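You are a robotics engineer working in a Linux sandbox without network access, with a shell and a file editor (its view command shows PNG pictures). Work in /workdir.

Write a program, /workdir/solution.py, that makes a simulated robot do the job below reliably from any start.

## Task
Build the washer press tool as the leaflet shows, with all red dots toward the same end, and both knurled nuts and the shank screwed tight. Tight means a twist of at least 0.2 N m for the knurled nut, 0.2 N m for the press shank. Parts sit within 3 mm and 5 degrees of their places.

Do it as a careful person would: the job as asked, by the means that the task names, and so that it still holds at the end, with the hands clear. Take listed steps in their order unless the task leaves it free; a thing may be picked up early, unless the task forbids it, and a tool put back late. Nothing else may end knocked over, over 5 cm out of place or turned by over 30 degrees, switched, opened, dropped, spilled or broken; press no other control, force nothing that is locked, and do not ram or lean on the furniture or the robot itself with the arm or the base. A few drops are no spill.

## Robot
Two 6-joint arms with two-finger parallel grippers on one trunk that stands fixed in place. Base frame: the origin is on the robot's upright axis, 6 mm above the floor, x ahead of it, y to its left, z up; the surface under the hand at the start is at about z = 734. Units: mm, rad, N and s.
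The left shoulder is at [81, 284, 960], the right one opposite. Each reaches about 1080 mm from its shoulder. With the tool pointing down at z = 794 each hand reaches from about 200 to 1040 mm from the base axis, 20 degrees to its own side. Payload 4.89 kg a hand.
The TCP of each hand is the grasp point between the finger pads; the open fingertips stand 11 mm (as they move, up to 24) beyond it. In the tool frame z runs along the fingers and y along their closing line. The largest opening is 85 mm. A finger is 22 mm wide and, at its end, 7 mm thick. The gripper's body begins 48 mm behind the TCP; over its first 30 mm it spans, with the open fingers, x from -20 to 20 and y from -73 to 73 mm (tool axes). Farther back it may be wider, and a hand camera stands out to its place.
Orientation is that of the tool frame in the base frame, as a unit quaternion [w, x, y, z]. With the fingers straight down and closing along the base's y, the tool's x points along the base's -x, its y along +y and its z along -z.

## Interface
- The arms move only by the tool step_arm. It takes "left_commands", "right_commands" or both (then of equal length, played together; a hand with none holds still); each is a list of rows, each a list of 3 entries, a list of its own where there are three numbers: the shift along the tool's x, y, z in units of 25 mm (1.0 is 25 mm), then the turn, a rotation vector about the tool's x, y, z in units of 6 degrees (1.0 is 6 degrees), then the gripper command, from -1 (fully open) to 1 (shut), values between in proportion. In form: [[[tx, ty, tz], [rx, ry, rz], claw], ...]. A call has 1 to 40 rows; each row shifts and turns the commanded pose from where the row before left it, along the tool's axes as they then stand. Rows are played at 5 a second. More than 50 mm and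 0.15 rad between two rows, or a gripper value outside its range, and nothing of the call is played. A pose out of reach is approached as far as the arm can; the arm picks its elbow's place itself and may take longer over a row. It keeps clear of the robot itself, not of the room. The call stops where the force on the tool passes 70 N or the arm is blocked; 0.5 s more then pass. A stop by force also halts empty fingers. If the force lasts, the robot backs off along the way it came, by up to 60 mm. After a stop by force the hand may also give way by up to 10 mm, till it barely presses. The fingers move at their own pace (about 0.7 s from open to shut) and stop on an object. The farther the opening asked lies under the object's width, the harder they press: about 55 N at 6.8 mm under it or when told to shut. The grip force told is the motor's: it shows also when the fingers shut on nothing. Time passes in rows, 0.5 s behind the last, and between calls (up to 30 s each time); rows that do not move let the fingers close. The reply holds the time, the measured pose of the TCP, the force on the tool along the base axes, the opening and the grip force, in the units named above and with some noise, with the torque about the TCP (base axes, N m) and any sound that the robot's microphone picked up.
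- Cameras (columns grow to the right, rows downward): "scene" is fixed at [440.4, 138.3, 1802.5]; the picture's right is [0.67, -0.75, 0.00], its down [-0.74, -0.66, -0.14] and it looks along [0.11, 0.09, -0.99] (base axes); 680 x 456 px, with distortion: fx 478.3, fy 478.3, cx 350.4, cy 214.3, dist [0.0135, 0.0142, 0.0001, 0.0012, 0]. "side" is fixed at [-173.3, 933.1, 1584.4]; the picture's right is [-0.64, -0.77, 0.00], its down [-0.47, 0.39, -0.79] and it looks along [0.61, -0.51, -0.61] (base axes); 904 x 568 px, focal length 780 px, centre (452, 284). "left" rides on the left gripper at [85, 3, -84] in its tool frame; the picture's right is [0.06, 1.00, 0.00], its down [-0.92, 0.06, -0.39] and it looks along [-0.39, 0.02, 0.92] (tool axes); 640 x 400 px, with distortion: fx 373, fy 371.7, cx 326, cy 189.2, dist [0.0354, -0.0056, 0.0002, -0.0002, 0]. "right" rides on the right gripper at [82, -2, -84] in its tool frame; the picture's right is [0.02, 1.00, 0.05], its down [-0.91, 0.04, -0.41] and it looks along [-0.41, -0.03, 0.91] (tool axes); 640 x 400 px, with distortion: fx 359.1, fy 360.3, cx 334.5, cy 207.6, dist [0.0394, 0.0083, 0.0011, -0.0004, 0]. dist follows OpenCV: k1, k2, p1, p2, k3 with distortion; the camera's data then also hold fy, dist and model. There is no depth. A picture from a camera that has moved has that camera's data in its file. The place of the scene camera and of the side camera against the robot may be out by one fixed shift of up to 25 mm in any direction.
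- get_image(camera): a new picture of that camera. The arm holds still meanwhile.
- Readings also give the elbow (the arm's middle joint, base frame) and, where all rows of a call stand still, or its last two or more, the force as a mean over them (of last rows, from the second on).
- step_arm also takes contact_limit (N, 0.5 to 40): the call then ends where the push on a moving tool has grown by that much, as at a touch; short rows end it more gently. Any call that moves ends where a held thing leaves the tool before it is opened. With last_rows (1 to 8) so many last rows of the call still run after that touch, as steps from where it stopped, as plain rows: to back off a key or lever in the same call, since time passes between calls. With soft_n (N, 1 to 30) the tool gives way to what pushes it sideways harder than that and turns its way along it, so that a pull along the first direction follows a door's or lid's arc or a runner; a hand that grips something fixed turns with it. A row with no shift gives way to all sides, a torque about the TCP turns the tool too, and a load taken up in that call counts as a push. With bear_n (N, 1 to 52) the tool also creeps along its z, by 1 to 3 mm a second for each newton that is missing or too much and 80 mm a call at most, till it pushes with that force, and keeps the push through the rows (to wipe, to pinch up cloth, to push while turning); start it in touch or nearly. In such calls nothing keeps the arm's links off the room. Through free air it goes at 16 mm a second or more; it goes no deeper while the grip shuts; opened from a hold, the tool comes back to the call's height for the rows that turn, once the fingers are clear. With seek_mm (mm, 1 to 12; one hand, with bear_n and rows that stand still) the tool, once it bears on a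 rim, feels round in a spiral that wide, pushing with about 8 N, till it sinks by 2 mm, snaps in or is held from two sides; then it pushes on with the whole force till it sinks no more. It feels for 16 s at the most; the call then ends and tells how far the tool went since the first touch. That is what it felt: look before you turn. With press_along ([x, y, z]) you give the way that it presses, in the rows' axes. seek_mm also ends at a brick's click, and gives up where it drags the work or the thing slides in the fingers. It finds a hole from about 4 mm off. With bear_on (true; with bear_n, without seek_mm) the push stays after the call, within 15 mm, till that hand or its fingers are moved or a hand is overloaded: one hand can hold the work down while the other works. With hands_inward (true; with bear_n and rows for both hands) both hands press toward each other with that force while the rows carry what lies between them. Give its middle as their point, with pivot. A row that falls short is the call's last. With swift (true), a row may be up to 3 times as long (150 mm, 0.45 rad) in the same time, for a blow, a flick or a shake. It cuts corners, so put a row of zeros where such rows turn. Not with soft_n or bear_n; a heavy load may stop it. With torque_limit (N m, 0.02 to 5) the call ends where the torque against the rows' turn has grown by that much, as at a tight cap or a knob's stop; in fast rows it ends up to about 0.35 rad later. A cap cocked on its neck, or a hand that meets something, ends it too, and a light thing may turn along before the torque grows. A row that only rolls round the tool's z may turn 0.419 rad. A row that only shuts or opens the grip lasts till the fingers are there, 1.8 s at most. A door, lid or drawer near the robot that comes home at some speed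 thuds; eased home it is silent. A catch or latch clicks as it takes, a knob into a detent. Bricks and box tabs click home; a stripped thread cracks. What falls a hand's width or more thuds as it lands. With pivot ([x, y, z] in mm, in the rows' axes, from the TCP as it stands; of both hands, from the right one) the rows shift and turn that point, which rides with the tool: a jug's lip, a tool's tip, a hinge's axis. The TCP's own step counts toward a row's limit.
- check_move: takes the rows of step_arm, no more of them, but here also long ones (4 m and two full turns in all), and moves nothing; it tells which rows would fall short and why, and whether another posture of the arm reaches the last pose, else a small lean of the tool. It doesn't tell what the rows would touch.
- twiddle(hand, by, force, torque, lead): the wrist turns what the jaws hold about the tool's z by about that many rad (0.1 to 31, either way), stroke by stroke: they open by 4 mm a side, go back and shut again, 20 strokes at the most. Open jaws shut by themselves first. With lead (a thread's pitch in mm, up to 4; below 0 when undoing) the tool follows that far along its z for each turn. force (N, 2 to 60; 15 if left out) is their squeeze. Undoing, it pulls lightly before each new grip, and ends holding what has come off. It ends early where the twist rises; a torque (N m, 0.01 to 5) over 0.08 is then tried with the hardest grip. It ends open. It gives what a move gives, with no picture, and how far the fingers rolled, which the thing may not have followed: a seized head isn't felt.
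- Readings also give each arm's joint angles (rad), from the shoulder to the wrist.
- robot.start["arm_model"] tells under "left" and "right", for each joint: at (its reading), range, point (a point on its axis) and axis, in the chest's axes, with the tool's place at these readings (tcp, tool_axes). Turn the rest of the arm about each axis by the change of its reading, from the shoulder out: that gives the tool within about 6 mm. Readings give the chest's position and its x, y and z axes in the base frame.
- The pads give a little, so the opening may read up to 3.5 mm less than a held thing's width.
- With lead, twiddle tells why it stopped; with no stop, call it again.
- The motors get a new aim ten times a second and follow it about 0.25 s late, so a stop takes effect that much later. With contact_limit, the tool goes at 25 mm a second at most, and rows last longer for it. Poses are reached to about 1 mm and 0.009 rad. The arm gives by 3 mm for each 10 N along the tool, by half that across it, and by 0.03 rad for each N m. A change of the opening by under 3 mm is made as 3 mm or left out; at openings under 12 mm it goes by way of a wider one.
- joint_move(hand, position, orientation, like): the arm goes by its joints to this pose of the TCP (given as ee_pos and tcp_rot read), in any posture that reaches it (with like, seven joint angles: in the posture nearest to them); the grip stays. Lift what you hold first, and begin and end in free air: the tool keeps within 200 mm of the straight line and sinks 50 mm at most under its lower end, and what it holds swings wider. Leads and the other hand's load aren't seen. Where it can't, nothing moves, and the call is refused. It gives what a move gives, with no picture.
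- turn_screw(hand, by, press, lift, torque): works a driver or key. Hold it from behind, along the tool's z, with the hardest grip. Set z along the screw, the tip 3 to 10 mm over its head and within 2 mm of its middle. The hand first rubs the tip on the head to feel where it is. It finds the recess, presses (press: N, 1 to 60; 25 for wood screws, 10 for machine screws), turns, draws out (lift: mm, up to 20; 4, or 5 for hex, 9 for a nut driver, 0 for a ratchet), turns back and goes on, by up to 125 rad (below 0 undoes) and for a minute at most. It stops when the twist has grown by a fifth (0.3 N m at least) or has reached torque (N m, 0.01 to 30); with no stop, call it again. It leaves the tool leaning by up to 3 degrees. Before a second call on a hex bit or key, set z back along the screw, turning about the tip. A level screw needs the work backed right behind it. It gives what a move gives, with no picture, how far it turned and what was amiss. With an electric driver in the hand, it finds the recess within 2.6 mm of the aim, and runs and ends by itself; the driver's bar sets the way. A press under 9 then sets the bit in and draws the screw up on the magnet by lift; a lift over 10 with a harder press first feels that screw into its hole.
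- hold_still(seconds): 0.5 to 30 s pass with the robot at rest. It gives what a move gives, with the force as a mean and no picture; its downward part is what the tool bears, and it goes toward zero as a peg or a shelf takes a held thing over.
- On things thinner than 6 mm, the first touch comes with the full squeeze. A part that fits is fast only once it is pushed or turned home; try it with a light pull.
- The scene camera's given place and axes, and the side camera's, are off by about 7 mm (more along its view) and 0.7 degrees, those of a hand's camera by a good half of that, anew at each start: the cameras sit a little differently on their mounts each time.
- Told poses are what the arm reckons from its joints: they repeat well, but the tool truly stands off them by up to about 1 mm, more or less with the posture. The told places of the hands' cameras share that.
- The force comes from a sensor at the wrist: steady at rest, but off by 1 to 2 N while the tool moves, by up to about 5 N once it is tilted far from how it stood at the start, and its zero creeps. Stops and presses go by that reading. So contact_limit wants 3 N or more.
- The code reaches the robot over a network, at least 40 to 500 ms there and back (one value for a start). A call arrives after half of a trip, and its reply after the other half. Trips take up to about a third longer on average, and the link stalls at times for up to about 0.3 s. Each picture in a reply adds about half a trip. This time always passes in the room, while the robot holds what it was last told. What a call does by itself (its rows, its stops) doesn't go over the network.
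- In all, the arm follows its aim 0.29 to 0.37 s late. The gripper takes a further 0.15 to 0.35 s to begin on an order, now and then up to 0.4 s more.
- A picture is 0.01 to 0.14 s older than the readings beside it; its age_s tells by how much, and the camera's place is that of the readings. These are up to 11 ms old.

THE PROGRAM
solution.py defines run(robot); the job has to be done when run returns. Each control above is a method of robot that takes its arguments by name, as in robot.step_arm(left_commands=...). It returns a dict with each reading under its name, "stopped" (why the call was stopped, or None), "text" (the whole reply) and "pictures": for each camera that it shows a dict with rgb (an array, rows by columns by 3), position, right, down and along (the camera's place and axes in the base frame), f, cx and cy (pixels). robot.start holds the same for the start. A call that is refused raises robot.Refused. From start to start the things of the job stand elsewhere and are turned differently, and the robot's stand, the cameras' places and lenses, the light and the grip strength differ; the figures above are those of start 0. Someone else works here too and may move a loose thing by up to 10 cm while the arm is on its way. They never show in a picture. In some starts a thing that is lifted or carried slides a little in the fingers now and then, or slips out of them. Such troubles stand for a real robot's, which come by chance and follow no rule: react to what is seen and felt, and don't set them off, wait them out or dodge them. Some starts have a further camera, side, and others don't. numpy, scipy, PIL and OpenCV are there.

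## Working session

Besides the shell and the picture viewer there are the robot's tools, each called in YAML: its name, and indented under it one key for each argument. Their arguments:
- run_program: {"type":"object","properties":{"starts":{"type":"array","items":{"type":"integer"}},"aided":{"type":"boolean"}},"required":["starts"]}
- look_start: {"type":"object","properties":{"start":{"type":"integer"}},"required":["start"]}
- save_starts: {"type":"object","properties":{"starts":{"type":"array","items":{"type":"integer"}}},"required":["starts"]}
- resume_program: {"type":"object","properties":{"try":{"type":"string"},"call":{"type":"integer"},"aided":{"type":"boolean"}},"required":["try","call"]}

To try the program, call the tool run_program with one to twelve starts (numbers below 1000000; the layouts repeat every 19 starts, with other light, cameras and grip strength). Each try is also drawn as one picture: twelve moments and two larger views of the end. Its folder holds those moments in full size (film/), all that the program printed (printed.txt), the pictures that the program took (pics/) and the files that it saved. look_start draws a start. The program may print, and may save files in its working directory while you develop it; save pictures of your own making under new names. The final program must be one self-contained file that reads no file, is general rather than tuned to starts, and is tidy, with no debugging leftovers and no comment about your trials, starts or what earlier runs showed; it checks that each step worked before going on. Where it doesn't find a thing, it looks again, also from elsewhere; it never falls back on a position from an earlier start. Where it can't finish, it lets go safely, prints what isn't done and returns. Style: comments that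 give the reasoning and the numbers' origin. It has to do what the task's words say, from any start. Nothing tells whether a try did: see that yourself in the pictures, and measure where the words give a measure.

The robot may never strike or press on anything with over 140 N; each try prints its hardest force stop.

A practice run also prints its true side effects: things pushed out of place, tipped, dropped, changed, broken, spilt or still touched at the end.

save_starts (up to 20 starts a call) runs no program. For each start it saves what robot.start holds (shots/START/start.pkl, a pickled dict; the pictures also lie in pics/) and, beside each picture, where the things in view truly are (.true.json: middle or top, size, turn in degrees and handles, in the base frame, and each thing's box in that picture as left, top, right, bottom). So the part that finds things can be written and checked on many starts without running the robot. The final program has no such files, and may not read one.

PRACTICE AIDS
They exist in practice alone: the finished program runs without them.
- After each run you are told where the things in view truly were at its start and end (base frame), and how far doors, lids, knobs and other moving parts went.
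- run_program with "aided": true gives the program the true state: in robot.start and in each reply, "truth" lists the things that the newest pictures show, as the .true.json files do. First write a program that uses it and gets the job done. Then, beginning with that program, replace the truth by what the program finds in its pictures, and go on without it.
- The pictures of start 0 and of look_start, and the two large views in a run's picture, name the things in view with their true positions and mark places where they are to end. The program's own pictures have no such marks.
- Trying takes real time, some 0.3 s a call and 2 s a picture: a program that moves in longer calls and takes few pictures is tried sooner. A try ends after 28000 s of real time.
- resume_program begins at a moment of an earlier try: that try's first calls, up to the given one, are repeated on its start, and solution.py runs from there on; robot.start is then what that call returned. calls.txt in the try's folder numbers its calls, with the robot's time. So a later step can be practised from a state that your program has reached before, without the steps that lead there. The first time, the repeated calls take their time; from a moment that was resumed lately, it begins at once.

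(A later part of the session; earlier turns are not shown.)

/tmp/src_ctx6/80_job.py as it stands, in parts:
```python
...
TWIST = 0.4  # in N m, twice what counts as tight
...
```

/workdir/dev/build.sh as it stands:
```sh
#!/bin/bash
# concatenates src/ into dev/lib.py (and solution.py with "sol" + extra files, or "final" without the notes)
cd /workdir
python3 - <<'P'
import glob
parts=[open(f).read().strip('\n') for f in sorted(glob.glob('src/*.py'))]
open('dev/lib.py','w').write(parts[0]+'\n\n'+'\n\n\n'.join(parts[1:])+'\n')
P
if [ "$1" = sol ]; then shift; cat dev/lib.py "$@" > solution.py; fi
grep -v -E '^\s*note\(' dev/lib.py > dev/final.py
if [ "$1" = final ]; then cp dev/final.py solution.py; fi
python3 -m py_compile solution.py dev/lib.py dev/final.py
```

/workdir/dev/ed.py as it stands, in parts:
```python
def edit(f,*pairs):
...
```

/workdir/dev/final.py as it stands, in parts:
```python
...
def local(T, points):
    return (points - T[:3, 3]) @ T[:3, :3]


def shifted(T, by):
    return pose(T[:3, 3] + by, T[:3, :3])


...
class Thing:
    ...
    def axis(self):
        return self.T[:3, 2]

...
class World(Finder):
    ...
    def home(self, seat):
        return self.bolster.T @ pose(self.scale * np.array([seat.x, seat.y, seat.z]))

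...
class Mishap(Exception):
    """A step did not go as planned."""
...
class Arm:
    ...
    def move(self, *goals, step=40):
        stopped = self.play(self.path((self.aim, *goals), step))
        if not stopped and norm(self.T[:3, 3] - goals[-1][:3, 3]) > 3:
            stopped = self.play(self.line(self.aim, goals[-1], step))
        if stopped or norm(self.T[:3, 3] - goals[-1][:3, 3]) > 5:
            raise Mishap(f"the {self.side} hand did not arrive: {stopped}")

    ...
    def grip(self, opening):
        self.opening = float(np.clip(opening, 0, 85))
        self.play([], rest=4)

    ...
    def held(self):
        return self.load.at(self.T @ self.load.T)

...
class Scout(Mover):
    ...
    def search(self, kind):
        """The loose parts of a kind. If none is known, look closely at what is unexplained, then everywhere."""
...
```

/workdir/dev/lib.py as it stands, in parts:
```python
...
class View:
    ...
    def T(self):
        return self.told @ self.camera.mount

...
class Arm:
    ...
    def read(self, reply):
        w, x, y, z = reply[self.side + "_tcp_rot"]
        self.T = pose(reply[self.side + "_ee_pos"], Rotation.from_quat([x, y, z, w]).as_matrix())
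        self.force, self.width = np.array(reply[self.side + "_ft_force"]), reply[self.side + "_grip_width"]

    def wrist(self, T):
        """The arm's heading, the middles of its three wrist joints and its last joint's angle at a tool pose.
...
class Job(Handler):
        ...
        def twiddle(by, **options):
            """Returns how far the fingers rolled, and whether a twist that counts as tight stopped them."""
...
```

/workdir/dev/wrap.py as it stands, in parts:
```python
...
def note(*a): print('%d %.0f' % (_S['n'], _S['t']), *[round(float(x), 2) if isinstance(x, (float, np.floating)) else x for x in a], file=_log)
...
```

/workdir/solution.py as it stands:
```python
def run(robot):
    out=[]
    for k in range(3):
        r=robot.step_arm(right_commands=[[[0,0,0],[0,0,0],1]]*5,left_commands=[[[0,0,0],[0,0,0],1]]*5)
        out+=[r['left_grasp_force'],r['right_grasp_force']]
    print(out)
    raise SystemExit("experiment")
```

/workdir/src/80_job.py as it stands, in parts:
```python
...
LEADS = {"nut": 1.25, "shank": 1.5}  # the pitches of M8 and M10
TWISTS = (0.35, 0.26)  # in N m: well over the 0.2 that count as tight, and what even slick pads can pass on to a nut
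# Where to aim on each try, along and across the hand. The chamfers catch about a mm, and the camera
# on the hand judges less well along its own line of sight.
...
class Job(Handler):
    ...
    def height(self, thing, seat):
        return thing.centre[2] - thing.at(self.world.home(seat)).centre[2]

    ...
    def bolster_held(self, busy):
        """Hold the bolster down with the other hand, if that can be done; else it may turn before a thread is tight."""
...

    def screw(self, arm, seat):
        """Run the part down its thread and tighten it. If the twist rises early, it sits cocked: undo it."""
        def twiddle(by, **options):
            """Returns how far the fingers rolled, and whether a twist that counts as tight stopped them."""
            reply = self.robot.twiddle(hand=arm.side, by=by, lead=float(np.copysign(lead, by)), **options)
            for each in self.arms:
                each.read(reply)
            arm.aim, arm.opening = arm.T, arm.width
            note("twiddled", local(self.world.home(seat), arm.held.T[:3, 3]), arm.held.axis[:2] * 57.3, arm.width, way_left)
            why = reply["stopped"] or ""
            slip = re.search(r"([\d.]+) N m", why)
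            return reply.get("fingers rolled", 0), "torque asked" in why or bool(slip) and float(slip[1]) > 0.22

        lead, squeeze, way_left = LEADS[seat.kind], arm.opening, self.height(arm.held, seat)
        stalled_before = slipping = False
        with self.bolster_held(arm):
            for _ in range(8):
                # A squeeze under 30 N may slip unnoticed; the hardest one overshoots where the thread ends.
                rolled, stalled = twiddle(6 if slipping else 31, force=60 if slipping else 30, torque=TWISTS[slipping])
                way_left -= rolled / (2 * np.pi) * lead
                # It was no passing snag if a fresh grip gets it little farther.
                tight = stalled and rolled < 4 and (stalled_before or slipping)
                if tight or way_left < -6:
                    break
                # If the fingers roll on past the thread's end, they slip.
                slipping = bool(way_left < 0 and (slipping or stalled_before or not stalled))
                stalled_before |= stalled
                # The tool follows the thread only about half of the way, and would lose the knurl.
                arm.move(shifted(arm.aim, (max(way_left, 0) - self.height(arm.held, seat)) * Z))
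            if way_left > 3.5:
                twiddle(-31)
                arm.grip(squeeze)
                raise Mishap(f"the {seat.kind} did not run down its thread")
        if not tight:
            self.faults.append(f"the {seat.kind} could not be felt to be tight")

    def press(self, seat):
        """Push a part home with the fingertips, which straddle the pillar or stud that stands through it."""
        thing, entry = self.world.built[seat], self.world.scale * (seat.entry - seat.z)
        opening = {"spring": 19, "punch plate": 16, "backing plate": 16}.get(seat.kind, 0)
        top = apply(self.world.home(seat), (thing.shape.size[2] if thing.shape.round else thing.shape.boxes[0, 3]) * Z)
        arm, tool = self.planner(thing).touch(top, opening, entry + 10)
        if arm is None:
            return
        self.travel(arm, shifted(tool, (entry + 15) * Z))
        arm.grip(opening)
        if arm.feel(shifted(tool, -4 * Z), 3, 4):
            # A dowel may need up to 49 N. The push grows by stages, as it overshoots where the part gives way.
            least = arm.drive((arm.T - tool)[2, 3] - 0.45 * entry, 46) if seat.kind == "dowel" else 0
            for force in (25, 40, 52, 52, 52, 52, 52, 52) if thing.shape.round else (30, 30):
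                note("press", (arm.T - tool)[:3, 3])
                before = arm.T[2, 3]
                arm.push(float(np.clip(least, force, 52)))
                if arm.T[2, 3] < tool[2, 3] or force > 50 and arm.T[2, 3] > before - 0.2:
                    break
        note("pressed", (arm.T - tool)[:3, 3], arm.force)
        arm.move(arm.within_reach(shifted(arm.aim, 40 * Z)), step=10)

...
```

```bash
cd /workdir && cat > dev/y.py <<'E'
RESUME='/workdir/runs/023_start86/state_7.pkl'
CAP=4500; WALL=25
def script(job):
    L,R=job.arms; rb=job.robot
    def st(rows,**k):
        r=rb.step_arm(right_commands=rows,**k); R.read(r); note(k, r['right_ft_torque'], R.force, r['right_grip_width'], r['right_grasp_force'], R.wrist(R.T)[2], r['stopped'], (_time.time()-_T0)/60); return r
    for a in job.arms: a.read(rb.start); a.aim=a.T; a.opening=a.width
    note(R.wrist(R.T)[2])
    r=rb.twiddle(hand='right',by=2,force=60,torque=.22,lead=1.25); R.read(r); note(R.T[:3,3], r['right_ft_torque'], R.width, R.wrist(R.T)[2])
    op=1-2*R.width/85
    n=int(max(0,R.wrist(R.T)[2]+0.8)/0.4)
    if n: st([[[0,0,0],[0,0,-3.8],op]]*n)
    st([[[0,0,0],[0,0,0],1]]*2)
    st([[[0,0,0],[0,0,0.5],1]]*8,torque_limit=.22)
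    st([[[0,0,0],[0,0,0.5],1]]*8)
    st([[[0,0,0],[0,0,3.8],1]]*2)
    st([[[0,0,0],[0,0,0],op]]*1+[[[0,0,0],[0,0,0],1]]*2)
    st([[[0,0,0],[0,0,3.8],1]]*3,torque_limit=.3)
E
dev/build.sh sol dev/wrap.py dev/y.py
```

```text
(no output)
```

resume_program:
  try: "023_start86"
  call: 391

```text
start 86: the program ran to its end; ended at 835 s after 8 calls; force stops 0; side effects: press base is still touched; press nut0 is still touched; picture: runs/029_start86/film.png
truly, at the start (base frame, mm): press tool bolster middle [731.0, -60.0, 774.0], turned -120.0 degrees; die plate middle [717.0, 224.0, 770.0], turned -84.0 degrees; stripper plate middle [727.0, 118.0, 769.0], turned -84.0 degrees; punch plate middle [531.0, -51.0, 765.0], turned 65.0 degrees; backing plate middle [576.0, 336.0, 752.0], turned -108.0 degrees; locating dowel middle [511.0, -327.0, 778.0], turned 63.0 degrees; small die ring middle [479.0, -532.0, 752.0], turned 117.0 degrees; strip guide middle [657.0, 115.0, 768.0], turned -84.0 degrees; guide pillar middle [709.0, -311.0, 808.0], turned 130.0 degrees; urethane spring middle [645.0, -545.0, 773.0], turned -8.0 degrees; small punch middle [640.0, -479.0, 786.0], turned 111.0 degrees; locating dowel middle [501.0, -389.0, 778.0], turned 10.0 degrees; large die ring middle [780.0, -228.0, 752.0], turned -83.0 degrees; strip guide middle [612.0, 104.0, 768.0], turned 84.0 degrees; guide pillar middle [720.0, -388.0, 808.0], turned -14.0 degrees; urethane spring middle [666.0, -376.0, 785.0], turned -9.0 degrees
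truly, at the end (base frame, mm): press tool bolster middle [732.0, -59.0, 774.0], turned -121.0 degrees; die plate middle [732.0, -59.0, 772.0], turned -121.0 degrees; stripper plate middle [732.0, -58.0, 791.0], turned -121.0 degrees; punch plate middle [531.0, -51.0, 765.0], turned 65.0 degrees; backing plate middle [576.0, 336.0, 752.0], turned -108.0 degrees; locating dowel middle [731.0, -22.0, 776.0], turned 91.0 degrees; small die ring middle [741.0, -44.0, 772.0], turned 114.0 degrees; strip guide middle [716.0, -49.0, 783.0], turned -121.0 degrees; guide pillar middle [709.0, -311.0, 808.0], turned 130.0 degrees; urethane spring middle [645.0, -545.0, 773.0], turned -8.0 degrees; small punch middle [640.0, -479.0, 786.0], turned 111.0 degrees; locating dowel middle [732.0, -95.0, 776.0], turned 29.0 degrees; large die ring middle [723.0, -73.0, 772.0], turned -16.0 degrees; strip guide middle [748.0, -69.0, 783.0], turned 59.0 degrees; guide pillar middle [720.0, -388.0, 808.0], turned -14.0 degrees; urethane spring middle [666.0, -376.0, 785.0], turned -9.0 degrees
```

```bash
cd /workdir; cut -c1-330 runs/029_start86/log.txt
```

```text
359 0 1.42
360 821   # twiddle {'hand': 'right', 'by': 2, 'force': 60, 'torque': 0.22, 'lead': 1.25} | stops so far: 1, the hardest at 70 N fingers rolled: 0.0 strokes: 2 stopped: the twist at the wrist rose to the torque asked for
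360 821 [700.2 -77.1 823.6] [-0.04, 0.03, 0.03] 31.7 1.48
361 823 {} [-0.01, 0.05, 0.01] [ 0.5 -0.1 -0.4] 31.7 0.1 -0.51 None 1.31
362 825 {} [0.13, 0.13, -0.01] [ 1.7 -1.3 -0.7] 20.8 24.5 -0.51 None 1.44
363 828   # step_arm {'torque_limit': 0.22} | stops so far: 1, the hardest at 70 N stopped in row 8 (right hand): the torque grew by the amount asked; the commanded pose is now the measured one
363 828 {'torque_limit': 0.22} [0.0, -0.05, -0.06] [ 0.2 -0.8 -0.2] 20.5 24.3 -0.11 stopped in row 8 (right hand): the torque grew by the amount asked; the commanded pose is now the measured one 1.66
364 830 {} [0.0, 0.01, 0.11] [ 0.5 -0.5 -0.5] 20.5 24.8 0.31 None 1.85
365 831 {} [-0.14, 0.1, 0.22] [-1.6 -1.9  0.5] 20.8 24.6 1.1 None 1.95
366 833 {} [-0.02, 0.06, 0.03] [-0.8 -0.5 -0.1] 20.8 24.7 1.1 None 2.12
367 835 {'torque_limit': 0.3} [0.0, 0.15, 0.15] [-2.2 -0.1 -0.2] 20.8 24.4 2.3 None 2.26
367 835 saved end cpu 0.39 wall min 2.26
```

```bash
cd /workdir && cat > dev/e.py <<'E'
from ed import edit
edit('src/80_job.py',
('TWISTS = (0.35','# Where to aim on each try'),
'''TWIST, LEAST_TWIST = 0.35, 0.22  # in N m: well over the 0.2 that count as tight, and just over them
''',
('''    def screw(self, arm, seat):''','''    def press(self, seat):'''),
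'''    def screw(self, arm, seat):
        """Run the part down its thread and tighten it. If the twist rises early, it sits cocked: undo it."""
        def twiddle(by, **options):
            """Returns how far the fingers rolled, and whether a twist that counts as tight stopped them."""
            reply = self.robot.twiddle(hand=arm.side, by=float(by), lead=float(np.copysign(lead, by)), **options)
            for each in self.arms:
                each.read(reply)
            arm.aim, arm.opening = arm.T, arm.width
            note("twiddled", local(self.world.home(seat), arm.held.T[:3, 3]), arm.held.axis[:2] * 57.3, arm.width, way_left)
            why = reply["stopped"] or ""
            slip = re.search(r"([\\d.]+) N m", why)
            return reply.get("fingers rolled", 0), "torque asked" in why or bool(slip) and float(slip[1]) > LEAST_TWIST

        lead, squeeze, way_left, stalled_before = LEADS[seat.kind], arm.opening, self.height(arm.held, seat), False
        with self.bolster_held(arm):
            for _ in range(7):
                # The thread ends within 3 mm of where it is reckoned to. A lighter squeeze may slip unnoticed.
                rolled, stalled = twiddle(np.clip((way_left + 3) / lead * 2 * np.pi, 5, 31), force=30, torque=TWIST)
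                way_left -= rolled / (2 * np.pi) * lead
                tight = stalled and stalled_before and rolled < 4  # no passing snag: a fresh grip got little farther
                stalled_before |= stalled
                if not tight:  # the tool follows the thread only about half of the way, and would lose the knurl
                    arm.move(shifted(arm.aim, (max(way_left, 0) - self.height(arm.held, seat)) * Z))
                if tight or way_left < -2.5:
                    break
            if way_left > 3.5:
                twiddle(-31)
                arm.grip(squeeze)
                raise Mishap(f"the {seat.kind} did not run down its thread")
            # Weak fingers slip on the knurl. They then give all that they can, and try whether that was enough.
            if not (tight or any(twiddle(4, force=60, torque=twist)[1] for twist in (TWIST, LEAST_TWIST))):
                self.faults.append(f"the {seat.kind} could not be screwed tight")

''')
E
cd dev && python3 e.py; cd ..; dev/build.sh sol dev/wrap.py dev/x.py; python3 dev/lint.py; awk 'length>120' dev/final.py; cat src/65_move.py src/70_see.py
```

```text
unused run
undefined set()
# ---------------------------------------------------------------------------
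# Moving about
# ---------------------------------------------------------------------------

class Mover:
    """Both arms over one bench. One works while the other waits out of its way."""

    def __init__(self, robot):
        self.robot = robot
        self.arms = [Arm(robot, side) for side in ("left", "right")]
        self.world = None

    def nearest_arm(self, spot):
        """The arm to look at a spot with; a load would be in its camera's way."""
        return min(self.arms, key=lambda arm: (arm.load is not None, norm(arm.base - spot)))

    def other(self, arm):
        return self.arms[arm is self.arms[0]]

    def park(self, arm):
        if norm((arm.T - arm.parking)[:3, 3]) > 20:
            self.carry(arm, arm.parking)

    def travel(self, arm, goal):
        self.park(self.other(arm))
        self.carry(arm, goal)

    def carry(self, arm, goal):
        """Up, across above all that stands near the way, and down; round the leaflet if need be."""
        if self.world is None:
            return arm.move(goal)
        points = hand_points(round(arm.width), round(arm.opening))[::5]
        if arm.load:
            points = np.vstack([points, arm.load.outline])
        way = [arm.aim] + arm.line(arm.aim, goal)
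        height = self.world.top_near([T[:3, 3] for T in way], 200) + 20 - min((points @ T[2, :3]).min() for T in way)
        enough = min(15, *(self.leaflet_gap(arm, T, points) - 1 for T in (arm.aim, goal)))
        for up, back in ((0, 0), (70, 0), (70, 100), (70, 200)):
            first, last = (arm.within_reach(shifted(T, max(0, height + up - T[2, 3]) * Z)) for T in (arm.aim, goal))
            route = [first, *(shifted(T, -np.clip(T[0, 3] - 450, 0, back) * X) for T in (first, last)), last]
            if all(self.leaflet_gap(arm, T, points) > enough for T in arm.path(route)):
                break
        arm.move(*route, goal, step=20 if arm.load else 40)  # at 10 cm a second, a part that slips isn't flung far

    def leaflet_gap(self, arm, T, points):
        return min((t.distance(arm.body(T, points)).min() for t in self.world.of_kind("leaflet")), default=np.inf)

    def look_at(self, arm, spot, yaw, height):
        """A picture of a spot, with the TCP this high over the bench and the tool leaning if reach demands it."""
        outward = np.cross(unit((spot - arm.base) * (1, 1, 0)), Z)
        for lean in np.arange(0, 0.9, 0.05):
            axes = tool_axes(yaw, lean * outward)
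            T = pose(spot + axes[:, 2] * (self.world.level + height - spot[2]) / axes[2, 2], axes)
            if arm.strain(T) < 0.9 and self.leaflet_gap(arm, T, hand_points(85, 85)[::10]) > 15:
                break
        else:
            return self.look_at(arm, spot + 40 * unit((600, 0, spot[2]) - spot), 0.8 * yaw, height)
        if not arm.load and arm.opening < 60:
            self.carry(arm, arm.within_reach(shifted(arm.aim, max(0, T[2, 3] - arm.T[2, 3]) * Z)))
            arm.opening = 60
        self.travel(arm, T)
        return arm.look()

    def two_looks(self, arm, spot, tool):
        """Two close pictures nearly a quarter turn apart, the second with the hand turned as in this tool pose."""
        facing = arm.wrist(pose(spot, DOWN))[0]
        roll = np.clip(wrap(heading(-tool[:3, 0]) - facing), -2.5, 2.5)
        height = max(self.world.top_near([spot], 130) - self.world.level, 45) + 45
        return [self.look_at(arm, spot, facing + r, height) for r in (roll - np.copysign(1.3, roll), roll)]


# ---------------------------------------------------------------------------
# Keeping track of where things are
# ---------------------------------------------------------------------------

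ROUGH_LEVEL = 740  # the bench's stated height; only a first guess, which the cameras then correct
SURVEY_HEIGHT = 205  # from here a picture covers 30 by 50 cm, and a dowel is still 8 pixels wide


class Scout(Mover):
    sweeps_left = 0  # how often the whole bench may still be searched for the present step

    def survey(self):
        """Calibrate the cameras on the bolster, then find the bench, the leaflet and all parts."""
        for _ in range(3):
            for arm in self.arms:
                self.park(arm)
            scene = View(self.robot.get_image(camera="scene")["pictures"]["scene"], Camera())
            rough = self.spot_bolster([scene]) or self.spot_bolster(self.overview())
            left, right = [rough and self.calibrate(arm, rough.centre) for arm in self.arms]
            if left and right and norm(left.centre - right.centre) < 6:
                break
        else:
            raise Mishap("the bolster was not found")
        # The scene camera's mount: whatever takes the bolster that it sees onto the measured one.
        seen = fit(right.at(pose(rough.T[:3, 3], right.T[:3, :3])), [scene], (), (6, 5, 4, 3, 2, 2),
                   np.array([30, 30, 30, 1e-3, 1e-3, 0.02]))
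        scene.camera.mount = inv(scene.told) @ right.T @ inv(seen.T) @ scene.told
        bench = find_bench(scene, right.T[:3, 3])
        self.world = World(bench, right, find_leaflet(scene, bench, right.T[:3, 3]))
        self.sweep()

    def overview(self):
        """Pictures of the bench's middle from well above the leaflet."""
        arm, views = self.arms[0], []
        for y in (300, 50, -200):
            arm.move(pose((480, y, ROUGH_LEVEL + 380), tool_axes(0, -0.2 * Y)))
            views.append(arm.look())
        return views

    @staticmethod
    def spot_bolster(views):
        views[0].camera.learn_mat(views)
        return find_bolster(views, (250, -800), (1200, 800), ROUGH_LEVEL)

    def calibrate(self, arm, spot):
        """The bolster as this arm's camera measures it from all sides, unless the pictures disagree."""
        views, facing = [], rot(arm.wrist(pose(spot, DOWN))[0] * Z)
        arm.camera = Camera()
        for height, yaw, *lean in ((250, 0, 0, 0), (150, 1.2, 0, 0), (140, 2.4, 0, 0), (170, 1.2, 0.4, -0.2),
                                   (170, 0, 0, -0.45), (170, -1.2, -0.4, -0.2), (140, -2.4, 0, 0), (250, -1.2, 0, 0),
                                   (130, 0, 0, 0)):
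            axes = facing @ tool_axes(yaw, (*lean, 0))
            self.travel(arm, arm.within_reach(pose(spot + axes[:, 2] * height / axes[2, 2], axes)))
            views.append(arm.look())
        # From above its middle, a turn of the mount about the tool's z looks just like a turn of the bolster.
        for x, y in ((40, 130), (-80, 130), (-80, -130), (40, -130)):
            self.travel(arm, arm.within_reach(pose(spot + facing @ (x, -arm.sign * y, 190), facing @ DOWN)))
            views.append(arm.look())
        arm.camera.learn_mat(views)
        bolster = find_bolster(views, spot - 200, spot + 200, ROUGH_LEVEL)
        if bolster and calibrate(bolster, views, (20, 16, 12, 8, 6, 4, 3, 3, 2, 2, 1.5)) > 0.7:
            # The scene camera errs by up to 25 mm, 7 mm and 0.7 degrees; any more, and the bolster has been moved.
            return bolster if norm((bolster.centre - spot)[:2]) < 65 else None
        return None

    def sweep(self):
        """Look over all of the bench within reach, and find everything loose on it anew."""
        world, views = self.world, []
        bench = world.bench
        front = local(bench.T, world.bolster.T[:3, 3]) * Y - bench.shape.size[0] / 2 * X
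        for arm in self.arms[::-1]:
            for n, aside in enumerate((70, 210, 350, 490)):
                for depth in (40, 175, 310)[::1 - 2 * (n % 2)]:
                    spot = apply(bench.T, front + (depth, arm.sign * aside, 0))
                    views.append(self.look_at(arm, spot, heading(bench.T[:3, 0]), SURVEY_HEIGHT))
        if not world.track_bolster(best_views(views, world.bolster.centre)):
            self.regain_bolster()
        world.start_over(views)
        note("sweep: missing", world.missing(KIT))

    def look_around(self, spot):
        """Pictures that cover where a thing can be after a move of 10 cm, or after a fall."""
        arm, spot = self.nearest_arm(spot), np.r_[spot[:2], self.world.level]
        facing = arm.wrist(pose(spot, DOWN))[0]
        stations = (-80, -80, 0), (80, -80, 0), (0, -40, 1.3), (0, 40, -1.3), (80, 80, 0), (-80, 80, 0)
        return [self.look_at(arm, spot + rot(facing * Z) @ (x, y, 0), facing + roll, SURVEY_HEIGHT)
                for x, y, roll in stations]

    def regain_bolster(self):
        views = self.look_around(self.world.bolster.centre)
        if not self.world.track_bolster(views, self.world.moved_bolster(views)):
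            raise Mishap("the bolster is no longer in sight")

    def search_near(self, spot):
        world, views = self.world, self.look_around(spot)
        if world.bolster.distance(spot) < 150:
            world.track_bolster(views)
        for thing in world.loose():
            if norm((thing.centre - spot)[:2]) < 150:
                world.update(thing, best_views(views, thing.centre))
        world.find(PARTS, views, spot - 230, spot + 230)
        world.lost.clear()
        note("searched near", spot, "missing", world.missing(PARTS))

    def search(self, kind):
        """The loose parts of a kind. If none is known, look closely at what is unexplained, then everywhere."""
        world = self.world
        if world.lost:
            self.search_near(world.lost[0])
        for again in (False, True):
            if again and self.sweeps_left and not world.loose(kind):
                self.sweeps_left -= 1
                self.sweep()
            while world.doubts and not world.loose(kind):
                spot = world.doubts.pop(0)
                arm = self.nearest_arm(spot)
                views = [view for yaw in (-2, 2) for view in self.two_looks(arm, spot, pose(axes=tool_axes(yaw)))]
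                world.find([kind], views, spot - 50, spot + 50, close=True)
                note("close look", spot, world.missing(PARTS))
        if not world.loose(kind):
            raise Mishap(f"no {kind} is in sight")
        return world.loose(kind)
```

```bash
cd /workdir; du -sh runs; df -h /workdir | tail -1; tail -12 solution.py | head -3
```

```text
6.2G	runs
/dev/vda        252G  7.9G   74G  10% /
    except Exception: note(_tb.format_exc()); print(_tb.format_exc()[-400:])
    save(job, 'end'); _pickle.dump(_S['views'], open('views.pkl', 'wb'))
RESUME=None
```

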